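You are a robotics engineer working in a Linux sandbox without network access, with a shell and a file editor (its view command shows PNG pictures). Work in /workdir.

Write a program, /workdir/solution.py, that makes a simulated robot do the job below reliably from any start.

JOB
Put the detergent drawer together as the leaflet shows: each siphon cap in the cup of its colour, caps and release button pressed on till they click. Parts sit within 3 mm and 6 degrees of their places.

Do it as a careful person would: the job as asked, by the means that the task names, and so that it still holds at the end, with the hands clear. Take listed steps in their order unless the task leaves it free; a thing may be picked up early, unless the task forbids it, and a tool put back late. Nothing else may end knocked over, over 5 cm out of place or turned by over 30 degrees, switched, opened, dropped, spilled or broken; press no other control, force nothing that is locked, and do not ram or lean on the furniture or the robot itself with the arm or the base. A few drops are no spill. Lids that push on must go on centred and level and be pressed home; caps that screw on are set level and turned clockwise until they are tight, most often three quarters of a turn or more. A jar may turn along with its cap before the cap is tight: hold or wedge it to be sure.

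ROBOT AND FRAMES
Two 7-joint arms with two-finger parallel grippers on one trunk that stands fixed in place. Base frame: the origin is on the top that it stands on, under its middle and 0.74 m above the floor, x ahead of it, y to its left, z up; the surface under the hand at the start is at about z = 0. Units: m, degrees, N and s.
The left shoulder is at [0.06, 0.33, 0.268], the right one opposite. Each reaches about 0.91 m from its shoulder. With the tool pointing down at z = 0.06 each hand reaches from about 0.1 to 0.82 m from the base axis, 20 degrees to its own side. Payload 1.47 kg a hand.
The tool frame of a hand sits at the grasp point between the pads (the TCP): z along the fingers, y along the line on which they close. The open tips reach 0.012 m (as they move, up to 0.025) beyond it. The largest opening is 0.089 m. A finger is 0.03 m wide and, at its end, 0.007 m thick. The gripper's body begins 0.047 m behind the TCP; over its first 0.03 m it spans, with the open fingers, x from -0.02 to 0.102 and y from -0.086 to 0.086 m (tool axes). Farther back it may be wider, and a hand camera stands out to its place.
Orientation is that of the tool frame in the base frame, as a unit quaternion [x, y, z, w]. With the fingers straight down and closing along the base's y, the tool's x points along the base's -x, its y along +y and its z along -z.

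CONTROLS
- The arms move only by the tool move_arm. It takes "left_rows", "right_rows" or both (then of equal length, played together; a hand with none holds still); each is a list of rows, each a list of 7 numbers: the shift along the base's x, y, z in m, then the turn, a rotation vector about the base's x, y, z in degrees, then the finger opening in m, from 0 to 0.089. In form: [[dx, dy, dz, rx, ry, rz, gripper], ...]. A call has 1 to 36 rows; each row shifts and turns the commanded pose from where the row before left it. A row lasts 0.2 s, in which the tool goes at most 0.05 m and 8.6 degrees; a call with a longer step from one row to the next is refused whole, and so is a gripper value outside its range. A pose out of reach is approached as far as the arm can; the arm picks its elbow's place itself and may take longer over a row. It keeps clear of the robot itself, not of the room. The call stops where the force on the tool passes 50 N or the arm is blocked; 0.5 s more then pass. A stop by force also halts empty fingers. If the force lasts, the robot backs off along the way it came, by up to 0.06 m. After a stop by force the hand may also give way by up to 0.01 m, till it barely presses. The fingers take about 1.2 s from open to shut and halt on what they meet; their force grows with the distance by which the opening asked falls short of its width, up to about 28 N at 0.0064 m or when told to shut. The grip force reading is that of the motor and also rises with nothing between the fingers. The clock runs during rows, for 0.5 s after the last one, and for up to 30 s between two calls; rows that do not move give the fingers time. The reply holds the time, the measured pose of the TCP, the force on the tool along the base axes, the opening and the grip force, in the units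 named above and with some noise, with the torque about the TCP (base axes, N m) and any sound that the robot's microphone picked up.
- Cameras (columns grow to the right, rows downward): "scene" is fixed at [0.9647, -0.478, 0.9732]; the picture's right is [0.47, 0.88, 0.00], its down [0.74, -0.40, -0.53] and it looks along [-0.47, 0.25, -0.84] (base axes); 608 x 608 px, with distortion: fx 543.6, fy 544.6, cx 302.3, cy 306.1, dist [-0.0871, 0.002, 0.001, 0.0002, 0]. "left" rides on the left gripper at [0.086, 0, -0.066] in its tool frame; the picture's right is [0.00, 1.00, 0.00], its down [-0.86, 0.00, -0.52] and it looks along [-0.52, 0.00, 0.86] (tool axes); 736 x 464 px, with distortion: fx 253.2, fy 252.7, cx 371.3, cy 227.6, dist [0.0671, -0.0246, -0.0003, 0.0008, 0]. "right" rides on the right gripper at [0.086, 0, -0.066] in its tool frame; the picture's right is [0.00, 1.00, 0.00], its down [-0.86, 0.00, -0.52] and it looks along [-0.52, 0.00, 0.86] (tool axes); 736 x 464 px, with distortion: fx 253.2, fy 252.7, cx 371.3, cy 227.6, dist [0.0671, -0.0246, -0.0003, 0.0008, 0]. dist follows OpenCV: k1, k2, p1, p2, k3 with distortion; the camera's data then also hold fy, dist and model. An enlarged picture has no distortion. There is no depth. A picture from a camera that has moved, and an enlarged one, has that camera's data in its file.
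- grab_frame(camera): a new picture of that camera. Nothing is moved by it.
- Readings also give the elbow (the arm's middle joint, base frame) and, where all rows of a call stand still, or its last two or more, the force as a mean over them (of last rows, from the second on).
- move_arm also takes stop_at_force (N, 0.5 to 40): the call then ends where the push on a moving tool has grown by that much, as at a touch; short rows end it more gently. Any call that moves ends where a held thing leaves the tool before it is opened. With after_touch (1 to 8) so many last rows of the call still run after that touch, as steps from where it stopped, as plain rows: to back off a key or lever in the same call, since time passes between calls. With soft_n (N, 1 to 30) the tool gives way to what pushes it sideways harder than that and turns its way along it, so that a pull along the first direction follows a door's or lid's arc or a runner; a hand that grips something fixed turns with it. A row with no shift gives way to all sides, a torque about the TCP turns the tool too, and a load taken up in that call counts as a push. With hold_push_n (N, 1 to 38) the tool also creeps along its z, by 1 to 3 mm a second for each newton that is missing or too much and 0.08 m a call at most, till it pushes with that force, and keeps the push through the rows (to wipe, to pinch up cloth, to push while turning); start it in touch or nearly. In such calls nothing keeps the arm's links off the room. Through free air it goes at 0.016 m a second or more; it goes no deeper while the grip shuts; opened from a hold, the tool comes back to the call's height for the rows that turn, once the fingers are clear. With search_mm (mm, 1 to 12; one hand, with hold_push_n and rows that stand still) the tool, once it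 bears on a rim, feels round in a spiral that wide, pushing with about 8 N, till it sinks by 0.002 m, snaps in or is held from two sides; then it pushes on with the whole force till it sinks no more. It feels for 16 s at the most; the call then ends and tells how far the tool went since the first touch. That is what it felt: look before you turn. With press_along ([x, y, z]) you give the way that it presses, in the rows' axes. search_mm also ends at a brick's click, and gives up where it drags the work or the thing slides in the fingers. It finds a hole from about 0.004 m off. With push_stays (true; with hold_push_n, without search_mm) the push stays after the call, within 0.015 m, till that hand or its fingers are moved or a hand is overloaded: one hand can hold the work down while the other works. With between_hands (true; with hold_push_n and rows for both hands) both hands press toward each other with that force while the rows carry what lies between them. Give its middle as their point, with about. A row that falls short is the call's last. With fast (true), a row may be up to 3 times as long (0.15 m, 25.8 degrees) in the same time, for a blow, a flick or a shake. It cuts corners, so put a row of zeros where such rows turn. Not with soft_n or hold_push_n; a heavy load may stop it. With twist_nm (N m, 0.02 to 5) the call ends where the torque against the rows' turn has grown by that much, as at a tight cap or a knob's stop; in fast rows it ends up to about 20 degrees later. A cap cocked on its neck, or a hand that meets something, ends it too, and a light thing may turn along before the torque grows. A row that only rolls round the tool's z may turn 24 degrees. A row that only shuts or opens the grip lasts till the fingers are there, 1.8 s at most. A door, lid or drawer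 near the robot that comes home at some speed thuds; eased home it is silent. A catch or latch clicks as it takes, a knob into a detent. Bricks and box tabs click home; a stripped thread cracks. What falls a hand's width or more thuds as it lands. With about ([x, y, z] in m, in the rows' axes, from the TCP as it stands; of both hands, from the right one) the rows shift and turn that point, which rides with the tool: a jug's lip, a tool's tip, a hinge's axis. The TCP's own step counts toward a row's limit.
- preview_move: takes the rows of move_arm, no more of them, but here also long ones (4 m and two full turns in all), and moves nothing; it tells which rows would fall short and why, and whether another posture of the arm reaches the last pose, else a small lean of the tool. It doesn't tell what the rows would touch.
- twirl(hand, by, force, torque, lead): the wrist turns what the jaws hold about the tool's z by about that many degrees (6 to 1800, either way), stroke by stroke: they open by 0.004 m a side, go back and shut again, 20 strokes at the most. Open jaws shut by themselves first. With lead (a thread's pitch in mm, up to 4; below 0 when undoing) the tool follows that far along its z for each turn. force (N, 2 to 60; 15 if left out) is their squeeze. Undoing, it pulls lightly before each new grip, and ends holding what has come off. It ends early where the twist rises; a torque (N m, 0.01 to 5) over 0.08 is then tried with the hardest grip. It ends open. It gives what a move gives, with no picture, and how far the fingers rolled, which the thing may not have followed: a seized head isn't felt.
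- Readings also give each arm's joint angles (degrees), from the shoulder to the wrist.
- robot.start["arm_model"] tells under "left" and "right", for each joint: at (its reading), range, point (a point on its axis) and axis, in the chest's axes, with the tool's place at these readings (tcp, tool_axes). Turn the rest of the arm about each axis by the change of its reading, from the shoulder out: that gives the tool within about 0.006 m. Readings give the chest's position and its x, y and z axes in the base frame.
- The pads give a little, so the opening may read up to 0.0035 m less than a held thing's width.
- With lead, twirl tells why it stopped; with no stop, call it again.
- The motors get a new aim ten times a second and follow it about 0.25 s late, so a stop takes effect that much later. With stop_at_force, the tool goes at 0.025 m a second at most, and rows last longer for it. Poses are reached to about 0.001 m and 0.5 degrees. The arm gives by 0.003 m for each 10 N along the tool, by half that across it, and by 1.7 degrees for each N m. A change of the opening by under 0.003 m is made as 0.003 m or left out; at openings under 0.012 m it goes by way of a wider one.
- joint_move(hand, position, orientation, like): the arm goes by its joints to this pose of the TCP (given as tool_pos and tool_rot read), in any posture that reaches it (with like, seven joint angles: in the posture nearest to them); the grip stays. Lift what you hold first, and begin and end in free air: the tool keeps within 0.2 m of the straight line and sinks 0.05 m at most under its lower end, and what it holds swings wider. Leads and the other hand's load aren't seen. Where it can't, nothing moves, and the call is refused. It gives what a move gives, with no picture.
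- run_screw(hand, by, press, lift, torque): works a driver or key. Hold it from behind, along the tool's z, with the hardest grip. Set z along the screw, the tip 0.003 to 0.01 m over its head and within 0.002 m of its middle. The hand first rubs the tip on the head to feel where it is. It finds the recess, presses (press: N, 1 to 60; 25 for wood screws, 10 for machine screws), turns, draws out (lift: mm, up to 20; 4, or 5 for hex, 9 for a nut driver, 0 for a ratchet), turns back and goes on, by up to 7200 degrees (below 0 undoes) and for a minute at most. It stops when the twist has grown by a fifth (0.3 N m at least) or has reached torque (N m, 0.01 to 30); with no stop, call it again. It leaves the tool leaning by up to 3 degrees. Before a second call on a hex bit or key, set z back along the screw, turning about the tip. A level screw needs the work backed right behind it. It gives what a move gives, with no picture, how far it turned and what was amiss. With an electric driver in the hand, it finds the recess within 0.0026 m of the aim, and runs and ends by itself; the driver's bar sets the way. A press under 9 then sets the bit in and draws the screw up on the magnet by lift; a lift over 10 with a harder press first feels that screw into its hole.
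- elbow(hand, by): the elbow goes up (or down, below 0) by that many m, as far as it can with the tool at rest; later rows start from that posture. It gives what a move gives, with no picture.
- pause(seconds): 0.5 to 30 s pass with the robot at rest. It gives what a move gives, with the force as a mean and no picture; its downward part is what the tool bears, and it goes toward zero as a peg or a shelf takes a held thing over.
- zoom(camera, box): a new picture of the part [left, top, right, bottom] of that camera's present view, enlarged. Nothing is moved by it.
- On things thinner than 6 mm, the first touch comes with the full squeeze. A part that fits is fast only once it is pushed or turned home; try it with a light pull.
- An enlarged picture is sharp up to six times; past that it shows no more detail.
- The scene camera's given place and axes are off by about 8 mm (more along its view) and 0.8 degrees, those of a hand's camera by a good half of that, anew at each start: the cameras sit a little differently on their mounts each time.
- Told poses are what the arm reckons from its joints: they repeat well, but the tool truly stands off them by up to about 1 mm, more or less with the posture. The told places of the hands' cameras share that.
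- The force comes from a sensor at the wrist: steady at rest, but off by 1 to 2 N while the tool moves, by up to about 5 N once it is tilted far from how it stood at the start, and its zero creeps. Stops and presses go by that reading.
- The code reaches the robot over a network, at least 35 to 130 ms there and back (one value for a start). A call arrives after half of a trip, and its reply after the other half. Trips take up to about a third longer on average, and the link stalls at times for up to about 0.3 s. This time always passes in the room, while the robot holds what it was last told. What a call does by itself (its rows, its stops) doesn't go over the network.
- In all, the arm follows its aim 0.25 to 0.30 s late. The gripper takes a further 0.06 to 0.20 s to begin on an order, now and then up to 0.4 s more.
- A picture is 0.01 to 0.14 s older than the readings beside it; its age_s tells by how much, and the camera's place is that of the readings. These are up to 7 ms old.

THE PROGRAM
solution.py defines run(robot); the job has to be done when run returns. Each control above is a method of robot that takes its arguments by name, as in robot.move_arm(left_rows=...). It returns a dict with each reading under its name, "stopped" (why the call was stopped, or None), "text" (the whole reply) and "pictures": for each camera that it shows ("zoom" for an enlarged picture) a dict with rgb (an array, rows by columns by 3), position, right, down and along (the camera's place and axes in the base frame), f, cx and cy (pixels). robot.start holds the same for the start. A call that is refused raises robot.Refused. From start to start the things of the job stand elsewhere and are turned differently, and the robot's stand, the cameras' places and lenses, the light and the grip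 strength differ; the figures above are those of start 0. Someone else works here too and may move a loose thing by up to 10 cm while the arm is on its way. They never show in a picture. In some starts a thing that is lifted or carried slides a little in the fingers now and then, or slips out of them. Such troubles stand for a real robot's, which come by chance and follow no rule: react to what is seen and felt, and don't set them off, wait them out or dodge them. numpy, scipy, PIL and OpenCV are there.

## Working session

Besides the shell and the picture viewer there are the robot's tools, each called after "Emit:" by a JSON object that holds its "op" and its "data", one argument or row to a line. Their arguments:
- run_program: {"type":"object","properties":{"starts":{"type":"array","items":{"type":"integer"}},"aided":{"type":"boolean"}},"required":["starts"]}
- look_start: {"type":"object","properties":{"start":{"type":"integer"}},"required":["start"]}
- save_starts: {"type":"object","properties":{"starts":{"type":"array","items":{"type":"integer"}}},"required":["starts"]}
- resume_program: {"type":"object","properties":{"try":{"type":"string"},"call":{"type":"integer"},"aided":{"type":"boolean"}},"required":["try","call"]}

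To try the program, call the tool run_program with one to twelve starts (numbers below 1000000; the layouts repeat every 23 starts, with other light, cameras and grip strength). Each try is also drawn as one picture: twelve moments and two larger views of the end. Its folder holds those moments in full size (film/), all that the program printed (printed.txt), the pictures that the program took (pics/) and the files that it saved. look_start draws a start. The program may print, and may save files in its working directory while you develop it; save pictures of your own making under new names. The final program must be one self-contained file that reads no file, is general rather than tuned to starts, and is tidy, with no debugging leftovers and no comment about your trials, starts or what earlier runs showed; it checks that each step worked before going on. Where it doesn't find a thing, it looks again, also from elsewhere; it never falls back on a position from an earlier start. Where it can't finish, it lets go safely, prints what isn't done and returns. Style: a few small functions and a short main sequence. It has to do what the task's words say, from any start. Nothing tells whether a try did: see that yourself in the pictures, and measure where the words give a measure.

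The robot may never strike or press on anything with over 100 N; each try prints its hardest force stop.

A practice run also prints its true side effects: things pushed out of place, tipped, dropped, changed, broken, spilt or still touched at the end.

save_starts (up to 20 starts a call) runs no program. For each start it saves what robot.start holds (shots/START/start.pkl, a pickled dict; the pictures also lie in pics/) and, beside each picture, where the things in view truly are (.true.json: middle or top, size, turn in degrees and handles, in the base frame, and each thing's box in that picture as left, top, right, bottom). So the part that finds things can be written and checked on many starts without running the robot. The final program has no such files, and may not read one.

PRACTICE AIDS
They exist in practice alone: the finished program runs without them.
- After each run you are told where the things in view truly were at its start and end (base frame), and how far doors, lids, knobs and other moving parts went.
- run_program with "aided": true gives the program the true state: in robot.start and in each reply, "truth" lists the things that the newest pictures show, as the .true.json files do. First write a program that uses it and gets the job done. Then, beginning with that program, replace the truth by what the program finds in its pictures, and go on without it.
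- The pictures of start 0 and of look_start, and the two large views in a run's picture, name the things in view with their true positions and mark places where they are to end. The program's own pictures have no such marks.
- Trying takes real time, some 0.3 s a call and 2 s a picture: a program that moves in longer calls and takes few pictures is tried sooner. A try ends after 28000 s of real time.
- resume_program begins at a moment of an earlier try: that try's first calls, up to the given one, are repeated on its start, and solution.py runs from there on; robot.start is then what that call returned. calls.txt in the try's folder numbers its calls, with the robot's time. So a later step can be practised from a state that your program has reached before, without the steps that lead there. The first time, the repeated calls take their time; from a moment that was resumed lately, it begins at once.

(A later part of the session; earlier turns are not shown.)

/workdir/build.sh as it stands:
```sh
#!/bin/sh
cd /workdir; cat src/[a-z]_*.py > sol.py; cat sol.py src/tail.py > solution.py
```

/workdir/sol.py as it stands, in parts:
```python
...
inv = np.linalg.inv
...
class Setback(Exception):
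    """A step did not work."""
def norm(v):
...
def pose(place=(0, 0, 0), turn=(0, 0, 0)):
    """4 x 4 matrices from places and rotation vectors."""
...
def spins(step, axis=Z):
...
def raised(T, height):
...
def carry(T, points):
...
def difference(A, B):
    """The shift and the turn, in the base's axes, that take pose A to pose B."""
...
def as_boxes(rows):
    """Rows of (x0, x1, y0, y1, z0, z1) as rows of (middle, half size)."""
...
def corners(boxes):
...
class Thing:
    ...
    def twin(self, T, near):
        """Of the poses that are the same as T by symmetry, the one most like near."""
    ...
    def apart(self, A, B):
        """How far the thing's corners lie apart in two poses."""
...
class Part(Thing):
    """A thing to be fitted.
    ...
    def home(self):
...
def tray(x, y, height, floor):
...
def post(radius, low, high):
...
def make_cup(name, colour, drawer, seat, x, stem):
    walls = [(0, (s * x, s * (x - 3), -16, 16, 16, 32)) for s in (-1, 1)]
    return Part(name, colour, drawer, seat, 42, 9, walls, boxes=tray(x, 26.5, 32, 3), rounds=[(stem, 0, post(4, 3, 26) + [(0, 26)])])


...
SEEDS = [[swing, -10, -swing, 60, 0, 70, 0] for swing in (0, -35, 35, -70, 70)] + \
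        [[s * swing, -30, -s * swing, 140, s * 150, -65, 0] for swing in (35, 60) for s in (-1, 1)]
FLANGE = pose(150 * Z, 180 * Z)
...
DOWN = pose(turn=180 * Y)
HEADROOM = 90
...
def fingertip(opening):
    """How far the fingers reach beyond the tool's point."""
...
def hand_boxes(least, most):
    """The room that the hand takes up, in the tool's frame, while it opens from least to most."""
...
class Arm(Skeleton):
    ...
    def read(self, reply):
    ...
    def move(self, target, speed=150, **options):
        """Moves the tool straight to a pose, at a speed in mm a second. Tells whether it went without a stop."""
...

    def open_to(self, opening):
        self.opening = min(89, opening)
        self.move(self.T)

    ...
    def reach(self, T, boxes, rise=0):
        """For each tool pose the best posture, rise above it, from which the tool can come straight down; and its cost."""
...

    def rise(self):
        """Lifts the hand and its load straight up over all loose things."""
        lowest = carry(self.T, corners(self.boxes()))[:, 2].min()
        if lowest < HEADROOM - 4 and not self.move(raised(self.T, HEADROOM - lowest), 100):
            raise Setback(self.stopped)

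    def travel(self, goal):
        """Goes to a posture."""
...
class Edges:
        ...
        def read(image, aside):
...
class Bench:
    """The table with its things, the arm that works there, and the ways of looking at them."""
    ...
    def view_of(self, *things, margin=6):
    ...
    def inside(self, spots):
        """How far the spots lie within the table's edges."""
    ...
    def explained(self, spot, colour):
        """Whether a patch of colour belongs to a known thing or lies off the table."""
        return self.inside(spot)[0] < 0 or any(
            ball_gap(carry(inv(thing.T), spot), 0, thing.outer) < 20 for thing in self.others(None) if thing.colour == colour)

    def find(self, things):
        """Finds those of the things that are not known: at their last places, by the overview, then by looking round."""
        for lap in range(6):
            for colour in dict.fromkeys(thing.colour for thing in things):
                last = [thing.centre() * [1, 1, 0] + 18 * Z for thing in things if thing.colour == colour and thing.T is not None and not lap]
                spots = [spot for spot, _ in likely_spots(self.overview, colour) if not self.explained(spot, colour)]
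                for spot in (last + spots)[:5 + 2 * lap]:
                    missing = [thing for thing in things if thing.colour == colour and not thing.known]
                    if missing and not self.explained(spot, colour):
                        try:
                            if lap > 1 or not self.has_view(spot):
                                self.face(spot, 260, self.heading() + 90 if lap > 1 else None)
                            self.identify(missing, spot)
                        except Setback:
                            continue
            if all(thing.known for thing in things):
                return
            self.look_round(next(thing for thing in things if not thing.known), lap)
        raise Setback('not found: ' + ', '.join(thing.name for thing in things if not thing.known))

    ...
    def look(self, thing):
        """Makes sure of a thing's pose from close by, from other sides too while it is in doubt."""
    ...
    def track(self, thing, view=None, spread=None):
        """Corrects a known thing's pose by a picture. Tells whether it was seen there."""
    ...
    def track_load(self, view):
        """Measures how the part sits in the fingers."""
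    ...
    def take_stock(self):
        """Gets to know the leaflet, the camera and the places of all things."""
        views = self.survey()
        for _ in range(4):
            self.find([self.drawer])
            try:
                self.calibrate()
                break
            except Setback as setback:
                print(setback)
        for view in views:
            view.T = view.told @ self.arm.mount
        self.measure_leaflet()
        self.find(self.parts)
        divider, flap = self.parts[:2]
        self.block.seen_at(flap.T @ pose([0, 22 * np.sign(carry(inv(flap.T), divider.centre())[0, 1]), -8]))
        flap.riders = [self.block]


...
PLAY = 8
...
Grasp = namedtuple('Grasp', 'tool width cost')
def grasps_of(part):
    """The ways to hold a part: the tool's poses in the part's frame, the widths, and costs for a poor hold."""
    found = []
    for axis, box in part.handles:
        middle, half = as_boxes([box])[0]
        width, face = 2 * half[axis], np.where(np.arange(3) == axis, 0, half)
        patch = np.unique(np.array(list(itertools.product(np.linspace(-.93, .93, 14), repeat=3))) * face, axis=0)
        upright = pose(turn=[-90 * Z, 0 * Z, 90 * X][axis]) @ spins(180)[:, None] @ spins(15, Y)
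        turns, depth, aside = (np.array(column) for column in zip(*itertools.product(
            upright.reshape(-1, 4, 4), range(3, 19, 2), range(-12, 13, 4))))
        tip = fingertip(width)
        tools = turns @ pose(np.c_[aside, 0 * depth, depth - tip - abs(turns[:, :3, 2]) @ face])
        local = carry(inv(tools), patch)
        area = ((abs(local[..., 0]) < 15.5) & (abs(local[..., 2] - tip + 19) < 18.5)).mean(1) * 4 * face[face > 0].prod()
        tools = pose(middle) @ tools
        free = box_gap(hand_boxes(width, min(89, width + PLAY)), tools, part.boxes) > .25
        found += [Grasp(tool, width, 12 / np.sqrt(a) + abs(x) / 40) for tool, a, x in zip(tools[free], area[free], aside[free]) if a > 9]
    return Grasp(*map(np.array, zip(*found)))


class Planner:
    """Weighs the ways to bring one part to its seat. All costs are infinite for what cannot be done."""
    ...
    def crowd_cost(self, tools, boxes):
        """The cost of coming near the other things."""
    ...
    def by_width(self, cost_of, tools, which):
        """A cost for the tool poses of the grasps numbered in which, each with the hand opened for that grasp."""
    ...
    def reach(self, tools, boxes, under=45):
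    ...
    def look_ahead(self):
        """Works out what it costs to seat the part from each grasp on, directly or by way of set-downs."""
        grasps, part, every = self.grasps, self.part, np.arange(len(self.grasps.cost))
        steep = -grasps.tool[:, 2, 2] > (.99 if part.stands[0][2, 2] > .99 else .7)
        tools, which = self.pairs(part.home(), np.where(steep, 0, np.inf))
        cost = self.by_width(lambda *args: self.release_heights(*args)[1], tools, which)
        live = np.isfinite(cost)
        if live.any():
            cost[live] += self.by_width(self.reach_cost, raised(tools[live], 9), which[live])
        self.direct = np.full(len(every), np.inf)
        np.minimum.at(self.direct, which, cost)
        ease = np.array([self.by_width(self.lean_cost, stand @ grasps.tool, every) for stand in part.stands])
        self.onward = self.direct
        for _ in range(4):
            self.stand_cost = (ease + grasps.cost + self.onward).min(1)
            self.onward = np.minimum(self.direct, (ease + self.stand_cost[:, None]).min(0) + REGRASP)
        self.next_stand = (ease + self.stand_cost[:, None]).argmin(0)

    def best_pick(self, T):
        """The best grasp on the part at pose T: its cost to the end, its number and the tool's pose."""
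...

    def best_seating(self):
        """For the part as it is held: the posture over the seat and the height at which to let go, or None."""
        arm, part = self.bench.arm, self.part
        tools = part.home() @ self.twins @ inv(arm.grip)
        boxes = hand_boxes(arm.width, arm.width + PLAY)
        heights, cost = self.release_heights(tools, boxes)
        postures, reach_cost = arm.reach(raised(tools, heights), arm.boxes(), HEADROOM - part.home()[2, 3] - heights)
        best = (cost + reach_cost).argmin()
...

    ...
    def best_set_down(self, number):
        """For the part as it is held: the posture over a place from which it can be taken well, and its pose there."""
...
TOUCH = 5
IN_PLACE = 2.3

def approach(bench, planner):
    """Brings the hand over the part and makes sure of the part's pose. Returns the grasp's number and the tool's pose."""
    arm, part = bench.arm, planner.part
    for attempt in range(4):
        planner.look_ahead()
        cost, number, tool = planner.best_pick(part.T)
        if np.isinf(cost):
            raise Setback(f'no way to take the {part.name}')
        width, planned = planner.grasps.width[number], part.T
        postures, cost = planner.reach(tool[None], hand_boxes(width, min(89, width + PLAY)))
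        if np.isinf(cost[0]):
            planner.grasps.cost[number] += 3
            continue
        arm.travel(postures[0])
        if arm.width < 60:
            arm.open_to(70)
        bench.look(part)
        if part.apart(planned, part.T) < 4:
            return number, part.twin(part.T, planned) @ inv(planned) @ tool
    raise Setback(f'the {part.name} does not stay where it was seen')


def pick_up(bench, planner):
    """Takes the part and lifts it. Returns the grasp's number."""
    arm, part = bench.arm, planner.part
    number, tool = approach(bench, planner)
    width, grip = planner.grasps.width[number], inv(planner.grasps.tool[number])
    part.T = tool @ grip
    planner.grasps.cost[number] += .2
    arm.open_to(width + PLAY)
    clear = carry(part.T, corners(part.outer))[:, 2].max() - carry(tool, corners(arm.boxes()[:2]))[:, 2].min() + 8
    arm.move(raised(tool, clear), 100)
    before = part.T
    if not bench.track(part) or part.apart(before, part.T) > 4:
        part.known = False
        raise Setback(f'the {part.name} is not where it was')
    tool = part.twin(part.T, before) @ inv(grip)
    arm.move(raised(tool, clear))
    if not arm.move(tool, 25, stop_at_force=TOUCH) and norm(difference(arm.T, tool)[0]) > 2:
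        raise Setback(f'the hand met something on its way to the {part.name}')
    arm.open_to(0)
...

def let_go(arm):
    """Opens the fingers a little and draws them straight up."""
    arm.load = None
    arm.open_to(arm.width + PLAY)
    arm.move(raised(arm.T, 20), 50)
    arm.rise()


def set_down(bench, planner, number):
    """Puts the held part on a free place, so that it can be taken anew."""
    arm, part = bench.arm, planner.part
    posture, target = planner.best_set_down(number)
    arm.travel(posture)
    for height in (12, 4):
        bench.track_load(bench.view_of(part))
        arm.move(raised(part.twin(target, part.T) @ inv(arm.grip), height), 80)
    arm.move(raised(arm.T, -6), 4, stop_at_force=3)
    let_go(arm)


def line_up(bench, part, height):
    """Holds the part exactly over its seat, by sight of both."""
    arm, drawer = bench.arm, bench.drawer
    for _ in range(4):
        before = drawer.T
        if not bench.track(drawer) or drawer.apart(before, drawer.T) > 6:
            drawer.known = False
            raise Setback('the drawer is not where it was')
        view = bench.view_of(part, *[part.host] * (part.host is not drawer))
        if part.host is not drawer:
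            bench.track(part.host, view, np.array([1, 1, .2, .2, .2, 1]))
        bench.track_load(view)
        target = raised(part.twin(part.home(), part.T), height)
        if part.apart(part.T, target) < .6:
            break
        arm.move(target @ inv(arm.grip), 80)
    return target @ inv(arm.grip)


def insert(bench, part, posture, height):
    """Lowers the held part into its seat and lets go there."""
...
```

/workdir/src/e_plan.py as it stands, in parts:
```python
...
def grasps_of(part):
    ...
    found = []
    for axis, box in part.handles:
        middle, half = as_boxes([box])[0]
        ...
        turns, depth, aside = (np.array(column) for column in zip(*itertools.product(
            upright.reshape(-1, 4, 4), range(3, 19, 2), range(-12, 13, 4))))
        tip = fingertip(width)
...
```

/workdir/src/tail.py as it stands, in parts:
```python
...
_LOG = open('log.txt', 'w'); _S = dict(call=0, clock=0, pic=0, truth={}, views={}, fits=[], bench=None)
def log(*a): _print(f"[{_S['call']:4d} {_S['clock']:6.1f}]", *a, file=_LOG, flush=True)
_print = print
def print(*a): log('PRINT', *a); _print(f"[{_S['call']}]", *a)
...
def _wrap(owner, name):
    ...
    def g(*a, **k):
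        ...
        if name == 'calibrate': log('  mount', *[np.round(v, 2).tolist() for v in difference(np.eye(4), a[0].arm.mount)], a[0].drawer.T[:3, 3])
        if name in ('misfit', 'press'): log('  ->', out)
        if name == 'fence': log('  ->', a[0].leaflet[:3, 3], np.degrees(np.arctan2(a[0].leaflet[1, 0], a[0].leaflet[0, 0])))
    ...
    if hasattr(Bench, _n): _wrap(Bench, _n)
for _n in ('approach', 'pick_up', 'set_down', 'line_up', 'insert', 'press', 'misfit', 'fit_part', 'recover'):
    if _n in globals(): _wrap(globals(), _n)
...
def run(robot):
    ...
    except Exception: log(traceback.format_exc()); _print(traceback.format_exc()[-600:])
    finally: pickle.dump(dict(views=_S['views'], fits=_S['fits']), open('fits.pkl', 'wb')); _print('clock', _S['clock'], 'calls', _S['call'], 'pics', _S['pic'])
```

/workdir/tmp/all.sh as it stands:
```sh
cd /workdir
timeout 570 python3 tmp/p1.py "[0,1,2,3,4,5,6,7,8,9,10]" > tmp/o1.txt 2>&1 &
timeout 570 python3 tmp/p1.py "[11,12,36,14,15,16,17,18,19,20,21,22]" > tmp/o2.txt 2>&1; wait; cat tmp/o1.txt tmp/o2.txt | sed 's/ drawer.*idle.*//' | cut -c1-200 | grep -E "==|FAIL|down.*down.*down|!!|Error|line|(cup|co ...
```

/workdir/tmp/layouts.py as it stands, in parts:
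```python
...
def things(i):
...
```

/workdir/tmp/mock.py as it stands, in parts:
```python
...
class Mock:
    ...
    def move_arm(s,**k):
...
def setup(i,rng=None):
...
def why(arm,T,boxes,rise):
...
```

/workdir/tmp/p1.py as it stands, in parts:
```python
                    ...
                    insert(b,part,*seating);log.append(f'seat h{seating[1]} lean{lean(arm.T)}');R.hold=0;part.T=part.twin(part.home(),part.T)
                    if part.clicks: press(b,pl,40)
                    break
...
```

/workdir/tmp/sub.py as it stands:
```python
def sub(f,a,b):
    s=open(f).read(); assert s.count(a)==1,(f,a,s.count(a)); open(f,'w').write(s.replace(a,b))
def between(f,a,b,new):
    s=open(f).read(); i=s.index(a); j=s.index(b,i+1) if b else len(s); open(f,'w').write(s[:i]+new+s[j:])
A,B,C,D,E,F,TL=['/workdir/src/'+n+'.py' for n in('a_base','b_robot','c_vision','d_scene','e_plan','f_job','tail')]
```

```bash
cd /workdir && python3 - <<'EOF'
import sys; sys.path.insert(0,'tmp')
from sub import *
# cups: stem handle
sub(A,"""    walls = [(0, (s * x, s * (x - 3), -16, 16, 16, 32)) for s in (-1, 1)]
    return Part(name, colour, drawer, seat, 42, 9, walls, boxes=tray(x, 26.5, 32, 3), rounds=[(stem, 0, post(4, 3, 26) + [(0, 26)])])""",
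"""    handles = [(0, (s * x, s * (x - 3), -16, 16, 14, 32)) for s in (-1, 1)] + [(1, (stem - 4, stem + 4, -4, 4, 8, 25))]
    shape = dict(boxes=tray(x, 26.5, 32, 3), rounds=[(stem, 0, post(4, 3, 26) + [(0, 26)])])
    return Part(name, colour, drawer, seat, 42, 9, handles, **shape)""")
sub(E,"""        found += [Grasp(tool, width, 12 / np.sqrt(a) + abs(x) / 40) for tool, a, x in zip(tools[free], area[free], aside[free]) if a > 9]
""","""        cost = 12 / np.sqrt(area + .1) + 8 / depth + abs(aside) / 40
        found += [Grasp(tools[k], width, cost[k]) for k in np.flatnonzero(free & (area > 9))]
""")
sub(B,'''    def open_to(self, opening):''','''    def wiggle(self, size, push):
        """Bears down lightly while the tool circles sideways and rocks about the vertical."""
        phase = np.arange(13) * np.pi / 3
        swell = size * np.minimum(1, 3 * np.sin(phase / 4))
        path = swell[:, None] * np.c_[np.cos(phase), np.sin(phase), np.zeros((13, 3)), .5 * np.sin(1.5 * phase)]
        rows = [[*step[:3] / 1000, *step[3:], self.opening / 1000] for step in np.diff(path, axis=0)]
        self.read(self.robot.move_arm(**{f'{self.side}_rows': np.array(rows).tolist()}, hold_push_n=push, press_along=[0, 0, -1]))

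    def open_to(self, opening):''')
sub(B,'''    def rise(self):
        """Lifts the hand and its load straight up over all loose things."""
        lowest = carry(self.T, corners(self.boxes()))[:, 2].min()
        if lowest < HEADROOM - 4 and not self.move(raised(self.T, HEADROOM - lowest), 100):
            raise Setback(self.stopped)''','''    def rise(self):
        """Lifts the hand and its load straight up over all loose things."""
        lowest = carry(self.T, corners(self.boxes()))[:, 2].min()
        if lowest < HEADROOM - 4 and not self.move(raised(self.T, HEADROOM - lowest), 70):
            raise Setback(self.stopped)''')
between(F,'def approach','def let_go','''def approach(bench, planner):
    """Brings the hand over the part and makes sure of the part's pose. Returns the grasp's number and the tool's pose."""
    arm, part = bench.arm, planner.part
    for attempt in range(4):
        planner.look_ahead()
        cost, number, tool = planner.best_pick(part.T)
        if np.isinf(cost):
            raise Setback(f'no way to take the {part.name}')
        width, planned = planner.grasps.width[number], part.T
        postures, cost = planner.reach(tool[None], hand_boxes(width, min(89, width + PLAY)))
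        if np.isinf(cost[0]):
            planner.grasps.cost[number] += 3
            continue
        arm.travel(postures[0])
        bench.look(part)
        if part.apart(planned, part.T) < 4:
            return number, part.twin(part.T, planned) @ inv(planned) @ tool
    raise Setback(f'the {part.name} does not stay where it was seen')


def pick_up(bench, planner):
    """Takes the part and lifts it. Returns the grasp's number."""
    arm, part = bench.arm, planner.part
    number, tool = approach(bench, planner)
    width, grip = planner.grasps.width[number], inv(planner.grasps.tool[number])
    part.T = before = tool @ grip
    planner.grasps.cost[number] += .2
    fingers = carry(tool, corners(hand_boxes(width, min(89, width + PLAY))[:2]))
    clear = carry(part.T, corners(part.outer))[:, 2].max() - fingers[:, 2].min() + 8
    arm.opening = min(89, width + PLAY)
    arm.move(raised(tool, clear), 50)
    if not bench.track(part) or part.apart(before, part.T) > 4:
        part.known = False
        raise Setback(f'the {part.name} is not where it was')
    tool = part.twin(part.T, before) @ inv(grip)
    if norm(difference(arm.T, tool)[0][:2]) > 1.2 or abs(arm.width - arm.opening) > 1.5:
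        arm.move(raised(tool, clear))
    if not arm.move(tool, 20, stop_at_force=TOUCH) and norm(difference(arm.T, tool)[0]) > 2:
        raise Setback(f'the hand met something on its way to the {part.name}')
    arm.open_to(0)
    if not -4 < arm.width - width < 2.5 or arm.width < .6:
        raise Setback(f'the fingers missed the {part.name}')
    arm.load, arm.grip, part.riders = part, grip, []
    arm.rise()
    bench.track_load(bench.view_of(part))
    return number


''')
between(F,'def let_go',None,'''def let_go(arm):
    """Opens the fingers a little and draws them straight up."""
    arm.load = None
    arm.open_to(arm.width + PLAY)
    arm.rise()


def set_down(bench, planner, number):
    """Puts the held part on a free place, so that it can be taken anew."""
    arm, part = bench.arm, planner.part
    posture, target = planner.best_set_down(number)
    arm.travel(posture)
    for height in (12, 3):
        bench.track_load(bench.view_of(part))
        arm.move(raised(part.twin(target, part.T) @ inv(arm.grip), height), 80)
    arm.move(raised(arm.T, -6), 4, stop_at_force=2)
    part.T = part.twin(target, part.T)
    let_go(arm)


def find_drawer(bench, view=None):
    """Corrects the drawer's pose by a picture."""
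    drawer, before = bench.drawer, bench.drawer.T
    if not bench.track(drawer, view) or drawer.apart(before, drawer.T) > 8:
        drawer.known = False
        raise Setback('the drawer is not where it was')


def line_up(bench, part, height):
    """Holds the part over its seat, by sight of both."""
    arm = bench.arm
    for _ in range(4):
        find_drawer(bench)
        view = bench.view_of(part, *[part.host] * (part.host is not bench.drawer))
        if part.host is not bench.drawer:
            bench.track(part.host, view, np.array([1, 1, .2, .2, .2, 1]))
        bench.track_load(view)
        target = raised(part.twin(part.home(), part.T), height)
        off = part.apart(part.T, target)
        if off > .5:
            arm.move(target @ inv(arm.grip), 80)
        if off < 3:
            return


def lower(arm, entry, depth):
    """Lowers the held part by feel through a mouth that lies entry under it. Tells how much of depth is left."""
    goal, mouth = arm.T[2, 3] - depth, arm.T[2, 3] - entry
    for size in (1, 1.5, 2, None):
        if arm.move(raised(arm.T, min(0, max(goal, mouth - 4) - arm.T[2, 3])), 7, stop_at_force=3):
            arm.move(raised(arm.T, goal - arm.T[2, 3]), 15, stop_at_force=TOUCH)
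        if arm.T[2, 3] < goal + 2.5 or not size:
            return arm.T[2, 3] - goal
        arm.wiggle(size, 3)


def insert(bench, part, posture, height):
    """Lowers the held part into its seat and lets go there."""
    arm = bench.arm
    arm.travel(posture)
    for _ in range(3):
        line_up(bench, part, part.entry + 4)
        above = arm.T[2, 3]
        height = max(height, 6 * part.clicks)
        if lower(arm, 4, part.entry + 4 - height) < 4:
            part.T = part.twin(part.home(), part.T)
            return let_go(arm)
        arm.move(raised(arm.T, above - arm.T[2, 3]), 40)
    raise Setback(f'the {part.name} does not go in')


def press(bench, planner, force):
    """Presses on the part's top with the shut fingertips. Tells whether that made a click."""
    arm, part = bench.arm, planner.part
    tops = np.array([carry(part.T, middle + half * Z)[0] for middle, half in as_boxes([box for _, box in part.handles])])
    top = tops[tops[:, 2].argmax()]
    tools = pose(top + fingertip(0) * Z) @ spins(15) @ DOWN
    boxes = hand_boxes(0, 0)
    postures, cost = planner.reach(tools, boxes)
    cost += planner.crowd_cost(raised(tools, part.home()[2, 3] - part.T[2, 3]), boxes)
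    if np.isinf(cost.min()):
        raise Setback(f'no way to press the {part.name}')
    arm.travel(postures[cost.argmin()])
    arm.opening = 0
    tool = tools[cost.argmin()]
    arm.move(raised(tool, 6), 50)
    arm.move(raised(tool, part.home()[2, 3] - part.T[2, 3] - 16), 6, stop_at_force=force)
    clicked = 'click' in arm.text
    arm.rise()
    return clicked


def misfit(bench, part):
    """How far the part is from its seat, as it shows beside the drawer."""
    find_drawer(bench)
    if not bench.track(part, spread=np.array([1, 1, 4, 1.5, 1.5, 1.5])):
        part.known = False
        raise Setback(f'the {part.name} is not where it was put')
    return part.apart(part.T, part.home())


def over_seat(part):
    """Whether the part stands in its seat or straight over it."""
    height = part.T[2, 3] - part.home()[2, 3]
    return height < part.entry and part.apart(part.T, raised(part.home(), height)) < 5


def settle(bench, planner):
    """Presses a part that stands over its seat if it needs that. Tells whether it is then seen in its seat."""
    part = planner.part
    if misfit(bench, part) < IN_PLACE and not part.clicks:
        return True
    if over_seat(part):
        press(bench, planner, 40 if part.clicks else 10)
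    return misfit(bench, part) < IN_PLACE


def fit_part(bench, part):
    """Works on one part till it is seen in its seat. Tells whether that came about."""
    arm, planner, number = bench.arm, Planner(bench, part), None
    for _ in range(12):
        try:
            bench.find([bench.drawer, part])
            if not arm.load and over_seat(part) and settle(bench, planner):
                bench.drawer.riders.append(part)
                return True
            if not arm.load:
                number = pick_up(bench, planner)
            seating = planner.best_seating() if planner.direct[number] < planner.onward[number] + .5 else None
            if seating:
                insert(bench, part, *seating)
            else:
                planner.grasps.cost[number] += 2 * (planner.direct[number] < planner.onward[number] + .5)
                set_down(bench, planner, number)
        except Setback as setback:
            print(f'{part.name}: {setback}')
            recover(bench, part)
    return False


def recover(bench, part):
    """Gets the hand clear after a setback, and gives up a part that is no longer in the fingers."""
    arm = bench.arm
    if arm.load and arm.width < .6 or not arm.load:
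        arm.load, part.known = None, False
        arm.open_to(arm.width + PLAY)
    arm.rise()


def run(robot):
    bench = Bench(robot)
    bench.take_stock()
    for part in bench.parts:
        if not fit_part(bench, part):
            print('not done:', part.name)
    bench.arm.move(raised(bench.arm.T, 80))
''')
sub(D,"""        return self.inside(spot)[0] < 0 or any(""","""        return self.inside(spot)[0] < 20 or spot[0] < -120 or any(""")
sub(D,"""        flap.riders = [self.block]""","""        flap.riders, self.overview = [self.block], []""")
sub(D,"""        for lap in range(6):
            for colour""","""        for lap in range(3):
            for colour""")
sub(TL,"""if l.strip() and not re.match(r'\\s*(clock|left_|right_|chest)', l)]""","""if l.strip() and 'joints allow' not in l and not re.match(r'\\s*(clock|left_|right_|chest)', l)]""")
sub(TL,"""def log(*a): _print(f"[{_S['call']:4d} {_S['clock']:6.1f}]", *a""","""_T0 = time.time()
def log(*a): _print(f"[{_S['call']:4d} {_S['clock']:5.0f} {time.time() - _T0:4.0f}]", *a""")
sub(TL,"'press', 'misfit', 'fit_part', 'recover')","'lower', 'press', 'misfit', 'fit_part', 'recover')")
sub(TL,"if name in ('misfit', 'press'):","if name in ('misfit', 'press', 'lower'):")
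sub(TL,"""_print('clock', _S['clock'], 'calls', _S['call'], 'pics', _S['pic'])""","""_print('clock', _S['clock'], 'calls', _S['call'], 'pics', _S['pic'], 'cpu', round(time.process_time()), 'wall', round(time.time() - _T0))""")
EOF
./build.sh; cat > tmp/lg <<'EOF'
#!/bin/sh
# usage: lg RUN [from [to]]
f=$(ls -d /workdir/runs/$1*|head -1)/log.txt
grep -v " zoom \|rivals" $f | awk -v a=${2:-0} -v b=${3:-99999} '{n=substr($0,2,4)+0; if(n>=a&&n<=b)print}' | sed 's/  */ /g; s/\[ /[/g; s/ \]/]/g; s/ r\[-*0\. -*0\. -*0\.\]//; s/stop_at_force/saf/; s/move_arm/mv/; s/the force on the tool changed/force/;s/; the commanded pose is now the measured one//' | cut -c1-${W:-200}
EOF
chmod +x tmp/lg; sed -i 's/if part.clicks: press(b,pl,40)/if part.clicks: press(b,pl,40)/' tmp/p1.py; timeout 500 python3 tmp/p1.py "[9,0]"
```

```text
== layout 9 right drawer [ 334.56 -296.39] idle [-93.21 458.56 380.  ] [-108.77  -55.24  -14.3   131.25  -12.02  102.87   20.24]
  divider    cpu  1.3 t  18 jm2 pick w32 lean0 c2.3 on0.7 | seat h0 lean0
  flap       cpu  1.4 t  18 jm2 pick w24 lean0 c2.1 on1.8 | seat h6 lean0
  blue cup   cpu  0.9 t  18 jm2 pick w3 lean0 c1.1 on0.9 | seat h0 lean0
  green cup  cpu  0.7 t  17 jm2 pick w3 lean0 c2.5 on0.7 | seat h0 lean0
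  blue cap   cpu 10.0 t  62 jm10 pick w16 lean0 c1.7 on12.7 | down lean0 [ 475. -450.] | pick w16 lean45 c1.9 on6.9 | down lean45 [ 475. -450.] | pick w16 lean0 c1.7 on1.4 | seat h0 lean0
  green cap  cpu  5.7 t  44 jm6 pick w16 lean45 c2.1 on6.4 | down lean45 [ 350. -575.] | pick w16 lean0 c2.0 on0.7 | seat h0 lean0
  cover      cpu  0.3 t  24 jm4 pick w6 lean0 c1.2 on1.1 | seat h0 lean0
  button     cpu  8.1 t  60 jm8 pick w18 lean0 c1.7 on12.5 | down lean0 [275. -75.] | pick w18 lean45 c2.5 on6.1 | down lean45 [275. -75.] | pick w18 lean0 c1.8 on0.5 | seat h0 lean0
  front      cpu  0.7 t  21 jm3 pick w12 lean0 c2.6 on1.3 | seat h0 lean0
== layout 0 right drawer [ 370.71 -257.2 ] idle [ 94.73 526.96 380.  ] [-41.47 -56.89 -17.21 130.96 -14.81 104.25 -64.8 ]
  divider    cpu  1.1 t  28 jm8 pick w32 lean0 c2.3 on0.5 | seat h0 lean0
  flap       cpu  1.0 t  23 jm4 pick w24 lean0 c2.1 on1.7 | seat h6 lean0
  blue cup   cpu  0.7 t  18 jm2 pick w3 lean0 c1.1 on0.7 | seat h0 lean0
  green cup  cpu  0.7 t  18 jm2 pick w3 lean0 c2.5 on1.0 | seat h0 lean0
  blue cap   cpu  5.3 t  47 jm6 pick w16 lean45 c2.1 on6.6 | down lean45 [ 525. -375.] | pick w16 lean0 c1.7 on0.9 | seat h0 lean0
  green cap  cpu  5.4 t  50 jm10 pick w16 lean45 c2.1 on6.6 | down lean45 [ 300. -100.] | pick w16 lean0 c1.7 on1.2 | seat h0 lean0
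  cover      cpu  0.4 t  17 jm2 pick w6 lean0 c1.2 on0.7 | seat h0 lean0
  button     cpu  4.9 t  47 jm7 pick w18 lean45 c2.5 on6.7 | down lean45 [ 450. -475.] | pick w18 lean0 c1.8 on1.3 | seat h0 lean0
  front      cpu  0.7 t  18 jm2 pick w12 lean0 c2.0 on1.0 | seat h3 lean0
```

```bash
cd /workdir && cat > tmp/p6.py <<'EOF'
from mock import *
R,b,P=setup(9)
for p in b.parts[:3]: p.T=p.home()
part=P[sys.argv[1]];pl=Planner(b,part);pl.look_ahead();g=pl.grasps
st=np.flatnonzero(-g.tool[:,2,2]>.99)
for k in st[np.argsort(g.cost[st])][:int(sys.argv[2])]: print(k,g.width[k],g.tool[k][:3,3],g.tool[k][:3,0],'tip',(g.tool[k][2,3]-fingertip(g.width[k])).round(1),g.cost[k].round(2),pl.direct[k].round(2))
EOF
python3 tmp/p6.py "green cup" 200 | grep "^[0-9]* 8.0" | head -20
```

```text
473 8.0 [ 5.    0.   33.12] [ 1. -0. -0.] tip 8.0 1.7 inf
440 8.0 [ 5.    0.   33.12] [-1.  0. -0.] tip 8.0 1.7 inf
441 8.0 [ 1.    0.   33.12] [-1.  0. -0.] tip 8.0 1.84 inf
472 8.0 [ 1.    0.   33.12] [ 1. -0. -0.] tip 8.0 1.84 inf
471 8.0 [ 5.    0.   35.12] [ 1. -0. -0.] tip 10.0 1.84 inf
438 8.0 [ 5.    0.   35.12] [-1.  0. -0.] tip 10.0 1.84 inf
439 8.0 [ 1.    0.   35.12] [-1.  0. -0.] tip 10.0 1.99 inf
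470 8.0 [ 1.    0.   35.12] [ 1. -0. -0.] tip 10.0 1.99 inf
469 8.0 [ 5.    0.   37.12] [ 1. -0. -0.] tip 12.0 2.03 inf
436 8.0 [ 5.    0.   37.12] [-1.  0. -0.] tip 12.0 2.03 inf
437 8.0 [ 1.    0.   37.12] [-1.  0. -0.] tip 12.0 2.18 inf
468 8.0 [ 1.    0.   37.12] [ 1. -0. -0.] tip 12.0 2.18 inf
467 8.0 [ 5.    0.   39.12] [ 1. -0. -0.] tip 14.0 2.21 2.98
434 8.0 [ 5.    0.   39.12] [-1.  0. -0.] tip 14.0 2.21 3.7
435 8.0 [ 1.    0.   39.12] [-1.  0. -0.] tip 14.0 2.36 3.7
466 8.0 [ 1.    0.   39.12] [ 1. -0. -0.] tip 14.0 2.36 2.98
432 8.0 [ 5.    0.   41.12] [-1.  0. -0.] tip 16.0 2.54 2.83
465 8.0 [ 5.    0.   41.12] [ 1. -0. -0.] tip 16.0 2.54 2.12
464 8.0 [ 1.    0.   41.12] [ 1. -0. -0.] tip 16.0 2.7 2.12
433 8.0 [ 1.    0.   41.12] [-1.  0. -0.] tip 16.0 2.7 2.83
```

```bash
cd /workdir && sed -i 's/range(3, 19, 2), range(-12, 13, 4))))/range(3, 19, 2), range(-12, 13, 6))))/' src/e_plan.py && ./build.sh && python3 tmp/p6.py "green cup" 200 | grep "^[0-9]* 8.0" | head -8;  timeout 500 python3 tmp/p1.py "[9]"; sh tmp/all.sh
```

```text
365 8.0 [ 7.    0.   33.12] [ 1. -0. -0.] tip 8.0 1.65 1.51
332 8.0 [ 7.    0.   33.12] [-1.  0. -0.] tip 8.0 1.65 2.22
330 8.0 [ 7.    0.   35.12] [-1.  0. -0.] tip 10.0 1.79 1.9
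363 8.0 [ 7.    0.   35.12] [ 1. -0. -0.] tip 10.0 1.79 1.19
364 8.0 [ 1.    0.   33.12] [ 1. -0. -0.] tip 8.0 1.84 inf
333 8.0 [ 1.    0.   33.12] [-1.  0. -0.] tip 8.0 1.84 inf
328 8.0 [ 7.    0.   37.12] [-1.  0. -0.] tip 12.0 1.98 1.85
361 8.0 [ 7.    0.   37.12] [ 1. -0. -0.] tip 12.0 1.98 1.14
== layout 9 right drawer [ 334.56 -296.39] idle [-93.21 458.56 380.  ] [-108.77  -55.24  -14.3   131.25  -12.02  102.87   20.24]
  divider    cpu  0.8 t  18 jm2 pick w32 lean0 c2.3 on0.7 | seat h0 lean0
  flap       cpu  1.0 t  18 jm2 pick w24 lean0 c2.1 on1.8 | seat h6 lean0
  blue cup   cpu  0.7 t  18 jm2 pick w3 lean0 c1.1 on0.9 | seat h0 lean0
  green cup  cpu  0.6 t  17 jm2 pick w3 lean0 c2.5 on0.7 | seat h0 lean0
  blue cap   cpu  5.9 t  62 jm10 pick w16 lean0 c1.7 on12.6 | down lean0 [ 475. -450.] | pick w16 lean45 c1.9 on6.8 | down lean45 [ 475. -450.] | pick w16 lean0 c1.7 on1.4 | seat h0 lean0
  green cap  cpu  4.2 t  44 jm6 pick w16 lean45 c2.1 on6.4 | down lean45 [ 350. -575.] | pick w16 lean0 c2.0 on0.7 | seat h0 lean0
  cover      cpu  0.4 t  24 jm4 pick w6 lean0 c1.2 on1.1 | seat h0 lean0
  button     cpu  7.1 t  60 jm8 pick w18 lean0 c1.7 on13.2 | down lean0 [275. -75.] | pick w18 lean45 c3.0 on6.1 | down lean45 [275. -75.] | pick w18 lean0 c1.8 on0.5 | seat h0 lean0
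  front      cpu  0.8 t  21 jm3 pick w12 lean0 c1.9 on2.0 | seat h3 lean0
== layout 0 right
   !! row short right [456.32  79.9  449.38] [  45.2    41.84    4.12   17.48   -3.2   120.47 -133.24]
== layout 1 left
== layout 2 right
== layout 3 left
== layout 4 right
== layout 5 right
== layout 6 left
== layout 7 left
== layout 8 right
== layout 9 right
== layout 10 right
== layout 11 right
   !! row short left [456.38 -78.39 450.22] [  44.53   41.24    6.74   18.39   -5.19  120.1  -132.92]
== layout 12 right
   !! row short left [455.25 -83.22 449.42] [  45.57   43.21    4.64   15.13   -3.75  121.51 -132.89]
== layout 36 right
  blue cap   cpu 10.1 t  81 jm11 pick w16 lean0 c1.7 on12.0 | down lean0 [ 325. -550.] | pick w16 lean0 c1.7 on12.3 | down lean0 [ 325. -550.] | pick w16 lean45 c1.9 on6.5 | down lean45 [ 325. -550.] 
== layout 14 right
  blue cup   cpu  4.4 t  73 jm6 pick w3 lean0 c1.1 on1.5 | down lean0 [ 475. -650.] | pick w3 lean0 c1.1 on1.5 | down lean0 [ 475. -650.] | pick w3 lean0 c1.1 on1.5 | down lean0 [ 475. -650.] | pick w
  green cup  cpu  5.0 t  74 jm7 pick w3 lean0 c1.1 on1.6 | down lean0 [ 275. -100.] | pick w3 lean0 c1.1 on1.6 | down lean0 [ 275. -100.] | pick w3 lean0 c1.1 on1.6 | down lean0 [ 275. -100.] | pick w
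  cover      cpu  1.2 t  38 jm6 pick w6 lean15 c1.4 on4.7 | down lean15 [ 375. -500.] | pick w6 lean0 c1.2 on1.0 | seat h0 lean0
== layout 15 left
== layout 16 left
== layout 17 right
== layout 18 right
  cover      cpu  0.9 t  41 jm7 pick w6 lean15 c1.4 on4.7 | down lean15 [ 450. -650.] | pick w6 lean0 c1.2 on1.2 | seat h0 lean0
== layout 19 left
   !! row short left [748.64 526.41 149.39] [-15.92  68.03   0.    23.8    0.    87.79 -48.92]
   !! row short left [748.64 526.41 162.24] [-15.92  63.63  -0.    29.89  -0.    86.18 -48.92]
   !! row short left [454.11 -88.41 449.91] [  46.22   44.59    4.54   12.79   -3.89  122.34 -132.56]
== layout 20 right
  green cup  cpu  1.3 t  42 jm6 pick w8 lean15 c1.9 on5.9 | down lean15 [ 425. -300.] | pick w8 lean0 c1.8 on2.0 | seat h0 lean0
  cover      cpu  0.7 t  36 jm5 pick w6 lean15 c1.4 on4.7 | down lean15 [ 250. -100.] | pick w6 lean0 c1.2 on1.4 | seat h0 lean0
== layout 21 right
  cover      cpu  2.3 t  50 jm13 pick w6 lean30 c1.5 on5.1 | down lean30 [ 425. -625.] | pick w6 lean0 c1.2 on1.2 | seat h0 lean0
== layout 22 left
```

```bash
cd /workdir && sed -i 's| + 8 / depth + abs(aside) / 40| + 90 / depth ** 2 + abs(aside) / 40|' src/e_plan.py && ./build.sh && cat > tmp/p7.py <<'EOF'
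from mock import *
R,b,P=setup(14);arm=b.arm
for p in b.parts[:2]: p.T=p.home()
part=P['blue cup'];pl=Planner(b,part)
number,tool=approach(b,pl);w=pl.grasps.width[number]
arm.open_to(w+PLAY);arm.move(tool);R.hold=w;arm.open_to(0);arm.load,arm.grip=part,inv(pl.grasps.tool[number]);arm.rise()
print(pl.best_seating(), b.drawer.T[:3,3],b.leaflet[:3,3])
T=part.home()@inv(arm.grip)
why(arm,T,arm.boxes(),86)
why(arm,raised(T,9),hand_boxes(3,11),135-T[2,3]-9)
EOF
python3 tmp/p7.py
```

```text
None [ 293.15 -291.6     0.  ] [ 466.16 -145.67    0.  ]
tool [ 266.83 -307.96   45.85] x [ 0.97  0.24 -0.  ] z [-0. -0. -1.] r 208.0
 1 [ -6. -54.  15. 173.  13.  61. -18.] | 1 sl5 [99 55 93 99 99 99 99 99] | 1 sl0 [99 40 97 99 99 99 99 99] | 0 sl0 [99 38 99 99 99 99 99 99]
 1 [  6. -53.  -0. 174.  -0.  59.  -8.] | 1 sl4 [99 59 98 99 99 99 99 99] | 1 sl0 [99 45 98 99 99 99 99 99] | 0 sl0 [99 45 99 99 99 99 99 99]
 1 [-17. -57.  26. 173.  24.  64. -27.] | 1 sl5 [99 47 83 99 99 99 99 99] | 1 sl1 [99 30 93 99 99 99 99 99] | 0 sl0 [99 22 99 99 99 99 99 99]
 1 [ 29. -57. -26. 173. -24.  64.  11.] | 1 sl5 [99 62 94 99 99 99 99 99] | 1 sl1 [99 48 95 99 99 99 99 99] | 0 sl0 [99 45 99 99 99 99 99 99]
 1 [-24. -60.  34. 172.  32.  67. -34.] | 1 sl6 [99 40 74 99 99 99 99 99] | 1 sl2 [99 20 84 99 99 99 99 99] | 0 sl0 [99  5 88 99 99 99 99 99]
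 1 [ 37. -60. -34. 172. -32.  67.  18.] | 1 sl6 [99 64 92 99 99 99 99 99] | 1 sl2 [99 51 95 99 99 99 99 99] | 0 sl0 [99 44 99 99 99 99 99 99]
 1 [ -40.  -17.   38.  148. -166.  -46.  153.] | 1 sl6 [99 74 56 99 99 99 99 99] | 1 sl3 [99 70 64 99 99 99 99 99] | 0 sl-3 [99 67 73 99 99 99 99 99]
 1 [  52.  -17.  -38.  148.  166.  -46. -169.] | 1 sl3 [99 99 88 99 99 99 99 99] | 1 sl-2 [99 99 92 99 99 99 99 99] | 0 sl-18 [99 99 99 99 99 99 99 99]
 1 [ -58.  -24.   50.  149. -156.  -49.  139.] | 1 sl16 [99 57 39 99 99 99 99 99] | 1 sl14 [99 52 49 99 99 99 99 99] | 1 sl3 [99 45 55 98 99 99 99 99]
 1 [  70.  -24.  -50.  149.  156.  -49. -155.] | 1 sl16 [99 99 85 99 99 99 99 99] | 1 sl13 [99 99 90 99 99 99 99 99] | 1 sl-1 [99 98 96 98 99 99 99 99]
tool [ 266.83 -307.96   54.85] x [ 0.97  0.24 -0.  ] z [-0. -0. -1.] r 208.0
 1 [ -7. -55.  14. 173.  13.  61. -19.] | 1 sl5 [99 57 93 99 99 99 99 99] | 1 sl1 [99 42 97 99 99 99 99 99] | 0 sl0 [99 38 99 99 99 99 99 99]
 1 [  6. -53.   0. 173.   0.  60.  -8.] | 1 sl5 [99 60 98 99 99 99 99 99] | 1 sl0 [99 46 97 99 99 99 99 99] | 0 sl0 [99 45 99 99 99 99 99 99]
 1 [-17. -57.  26. 172.  24.  64. -27.] | 1 sl6 [99 49 82 99 99 99 99 99] | 1 sl2 [99 32 93 99 99 99 99 99] | 0 sl0 [99 23 99 99 99 99 99 99]
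 1 [ 29. -57. -26. 172. -24.  64.  11.] | 1 sl6 [99 63 93 99 99 99 99 99] | 1 sl2 [99 50 95 99 99 99 99 99] | 0 sl0 [99 45 99 99 99 99 99 99]
 1 [-25. -61.  34. 171.  31.  68. -34.] | 1 sl7 [99 41 73 99 99 99 99 99] | 1 sl2 [99 23 84 99 99 99 99 99] | 1 sl0 [99  7 86 99 99 99 99 99]
 1 [ 37. -61. -34. 171. -31.  68.  18.] | 1 sl7 [99 66 91 99 99 99 99 99] | 1 sl2 [99 53 94 99 99 99 99 99] | 1 sl0 [99 44 98 99 99 99 99 99]
 1 [ -39.  -18.   37.  148. -166.  -47.  153.] | 1 sl6 [99 75 56 99 99 99 99 99] | 1 sl4 [99 70 64 99 99 99 99 99] | 0 sl0 [99 66 67 99 99 99 99 99]
 1 [  52.  -18.  -37.  148.  166.  -47. -168.] | 1 sl4 [99 99 88 99 99 99 99 99] | 1 sl-1 [99 99 92 99 99 99 99 99] | 0 sl-13 [99 99 96 99 99 99 99 99]
 1 [ -57.  -24.   50.  149. -156.  -50.  139.] | 1 sl16 [99 58 39 99 99 99 99 99] | 1 sl15 [99 52 50 99 99 99 99 99] | 1 sl6 [99 45 50 99 99 99 99 99]
 1 [  70.  -24.  -50.  149.  156.  -50. -155.] | 1 sl16 [99 99 85 99 99 99 99 99] | 1 sl14 [99 99 89 99 99 99 99 99] | 1 sl2 [99 98 94 99 99 99 99 99]
```

```bash
cd /workdir && python3 - <<'EOF'
import sys; sys.path.insert(0,'tmp')
from sub import *
sub(B,"[[s * swing, -30, -s * swing, 140, s * 150, -65, 0] for swing in (35, 60) for s in (-1, 1)]","[[s * swing, -30, -s * swing, 140, s * (190 - swing), -65, 0] for swing in (45, 75) for s in (-1, 1)]")
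sub(E,"self.by_width(self.reach_cost, raised(tools[live], 9), which[live])","self.by_width(self.reach_cost, raised(tools[live], -3), which[live])")
sub(E,"""    def best_seating(self):""","""    def shun(self, number, cost):
        \"\"\"Makes a grasp that has failed, and those turned like it, dearer.\"\"\"
        turns = self.grasps.tool[:, :3, :3]
        self.grasps.cost[(turns * turns[number]).sum((1, 2)) > 2.99] += cost

    def best_seating(self):""")
sub(F,"planner.grasps.cost[number] += 3\n","planner.shun(number, 3)\n")
sub(F,"planner.grasps.cost[number] += .2\n","planner.shun(number, .2)\n")
sub(F,"planner.grasps.cost[number] += 2 * (planner.direct[number] < planner.onward[number] + .5)","planner.shun(number, 2 * (planner.direct[number] < planner.onward[number] + .5))")
EOF
./build.sh; timeout 500 python3 tmp/p1.py "[9,14]"
```

```text
== layout 9 right drawer [ 334.56 -296.39] idle [-93.21 458.56 380.  ] [-108.77  -55.24  -14.3   131.25  -12.02  102.87   20.24]
  divider    cpu  0.8 t  18 jm2 pick w32 lean0 c2.3 on0.7 | seat h0 lean0
  flap       cpu  0.8 t  18 jm2 pick w24 lean0 c2.0 on1.8 | seat h6 lean0
  blue cup   cpu  0.5 t  18 jm2 pick w3 lean0 c1.0 on0.9 | seat h0 lean0
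  green cup  cpu  0.6 t  26 jm4 pick w8 lean0 c1.7 on1.2 | seat h0 lean0
  blue cap   cpu  8.2 t  64 jm10 pick w16 lean0 c1.7 on12.3 | down lean0 [ 475. -450.] | pick w16 lean45 c1.8 on6.8 | down lean45 [ 475. -450.] | pick w16 lean0 c1.5 on1.5 | seat h0 lean0
  green cap  cpu  5.4 t  45 jm6 pick w16 lean45 c1.9 on6.3 | down lean45 [ 350. -575.] | pick w16 lean0 c1.5 on1.2 | seat h0 lean0
  cover      cpu  0.3 t  19 jm3 pick w6 lean0 c1.2 on0.9 | seat h0 lean0
  button     cpu  7.0 t  62 jm9 pick w18 lean0 c1.7 on14.0 | down lean0 [275. -75.] | pick w18 lean45 c3.7 on6.1 | down lean45 [275. -75.] | pick w18 lean0 c1.8 on0.5 | seat h0 lean0
  front      cpu  1.0 t  20 jm3 pick w12 lean0 c1.6 on2.1 | seat h6 lean0
== layout 14 right drawer [ 293.15 -291.6 ] idle [-127.94  398.4   380.  ] [-121.47  -56.89  -17.21  130.96  -14.81  104.25 -154.8 ]
  divider    cpu  0.7 t  20 jm3 pick w32 lean0 c2.3 on0.9 | seat h0 lean0
  flap       cpu  1.1 t  19 jm3 pick w24 lean0 c2.0 on1.9 | seat h6 lean0
  blue cup   cpu  0.8 t  23 jm4 pick w3 lean0 c1.0 on1.2 | seat h0 lean0
  green cup  cpu  0.7 t  24 jm4 pick w8 lean0 c1.7 on1.4 | seat h0 lean0
  blue cap   cpu 10.2 t  68 jm11 pick w16 lean0 c1.7 on12.1 | down lean0 [ 425. -650.] | pick w16 lean45 c1.8 on7.0 | down lean45 [ 425. -650.] | pick w16 lean0 c1.5 on1.7 | seat h0 lean0
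  green cap  cpu  6.8 t  50 jm8 pick w16 lean45 c1.9 on6.5 | down lean45 [ 375. -525.] | pick w16 lean0 c1.5 on1.6 | seat h0 lean0
  cover      cpu  0.9 t  24 jm5 pick w6 lean0 c1.2 on1.0 | seat h0 lean0
  button     cpu  5.7 t  50 jm8 pick w18 lean45 c3.8 on6.4 | down lean45 [ 400. -500.] | pick w18 lean0 c1.8 on1.3 | seat h0 lean0
  front      cpu  1.1 t  20 jm3 pick w12 lean0 c1.6 on1.8 | seat h6 lean0
```

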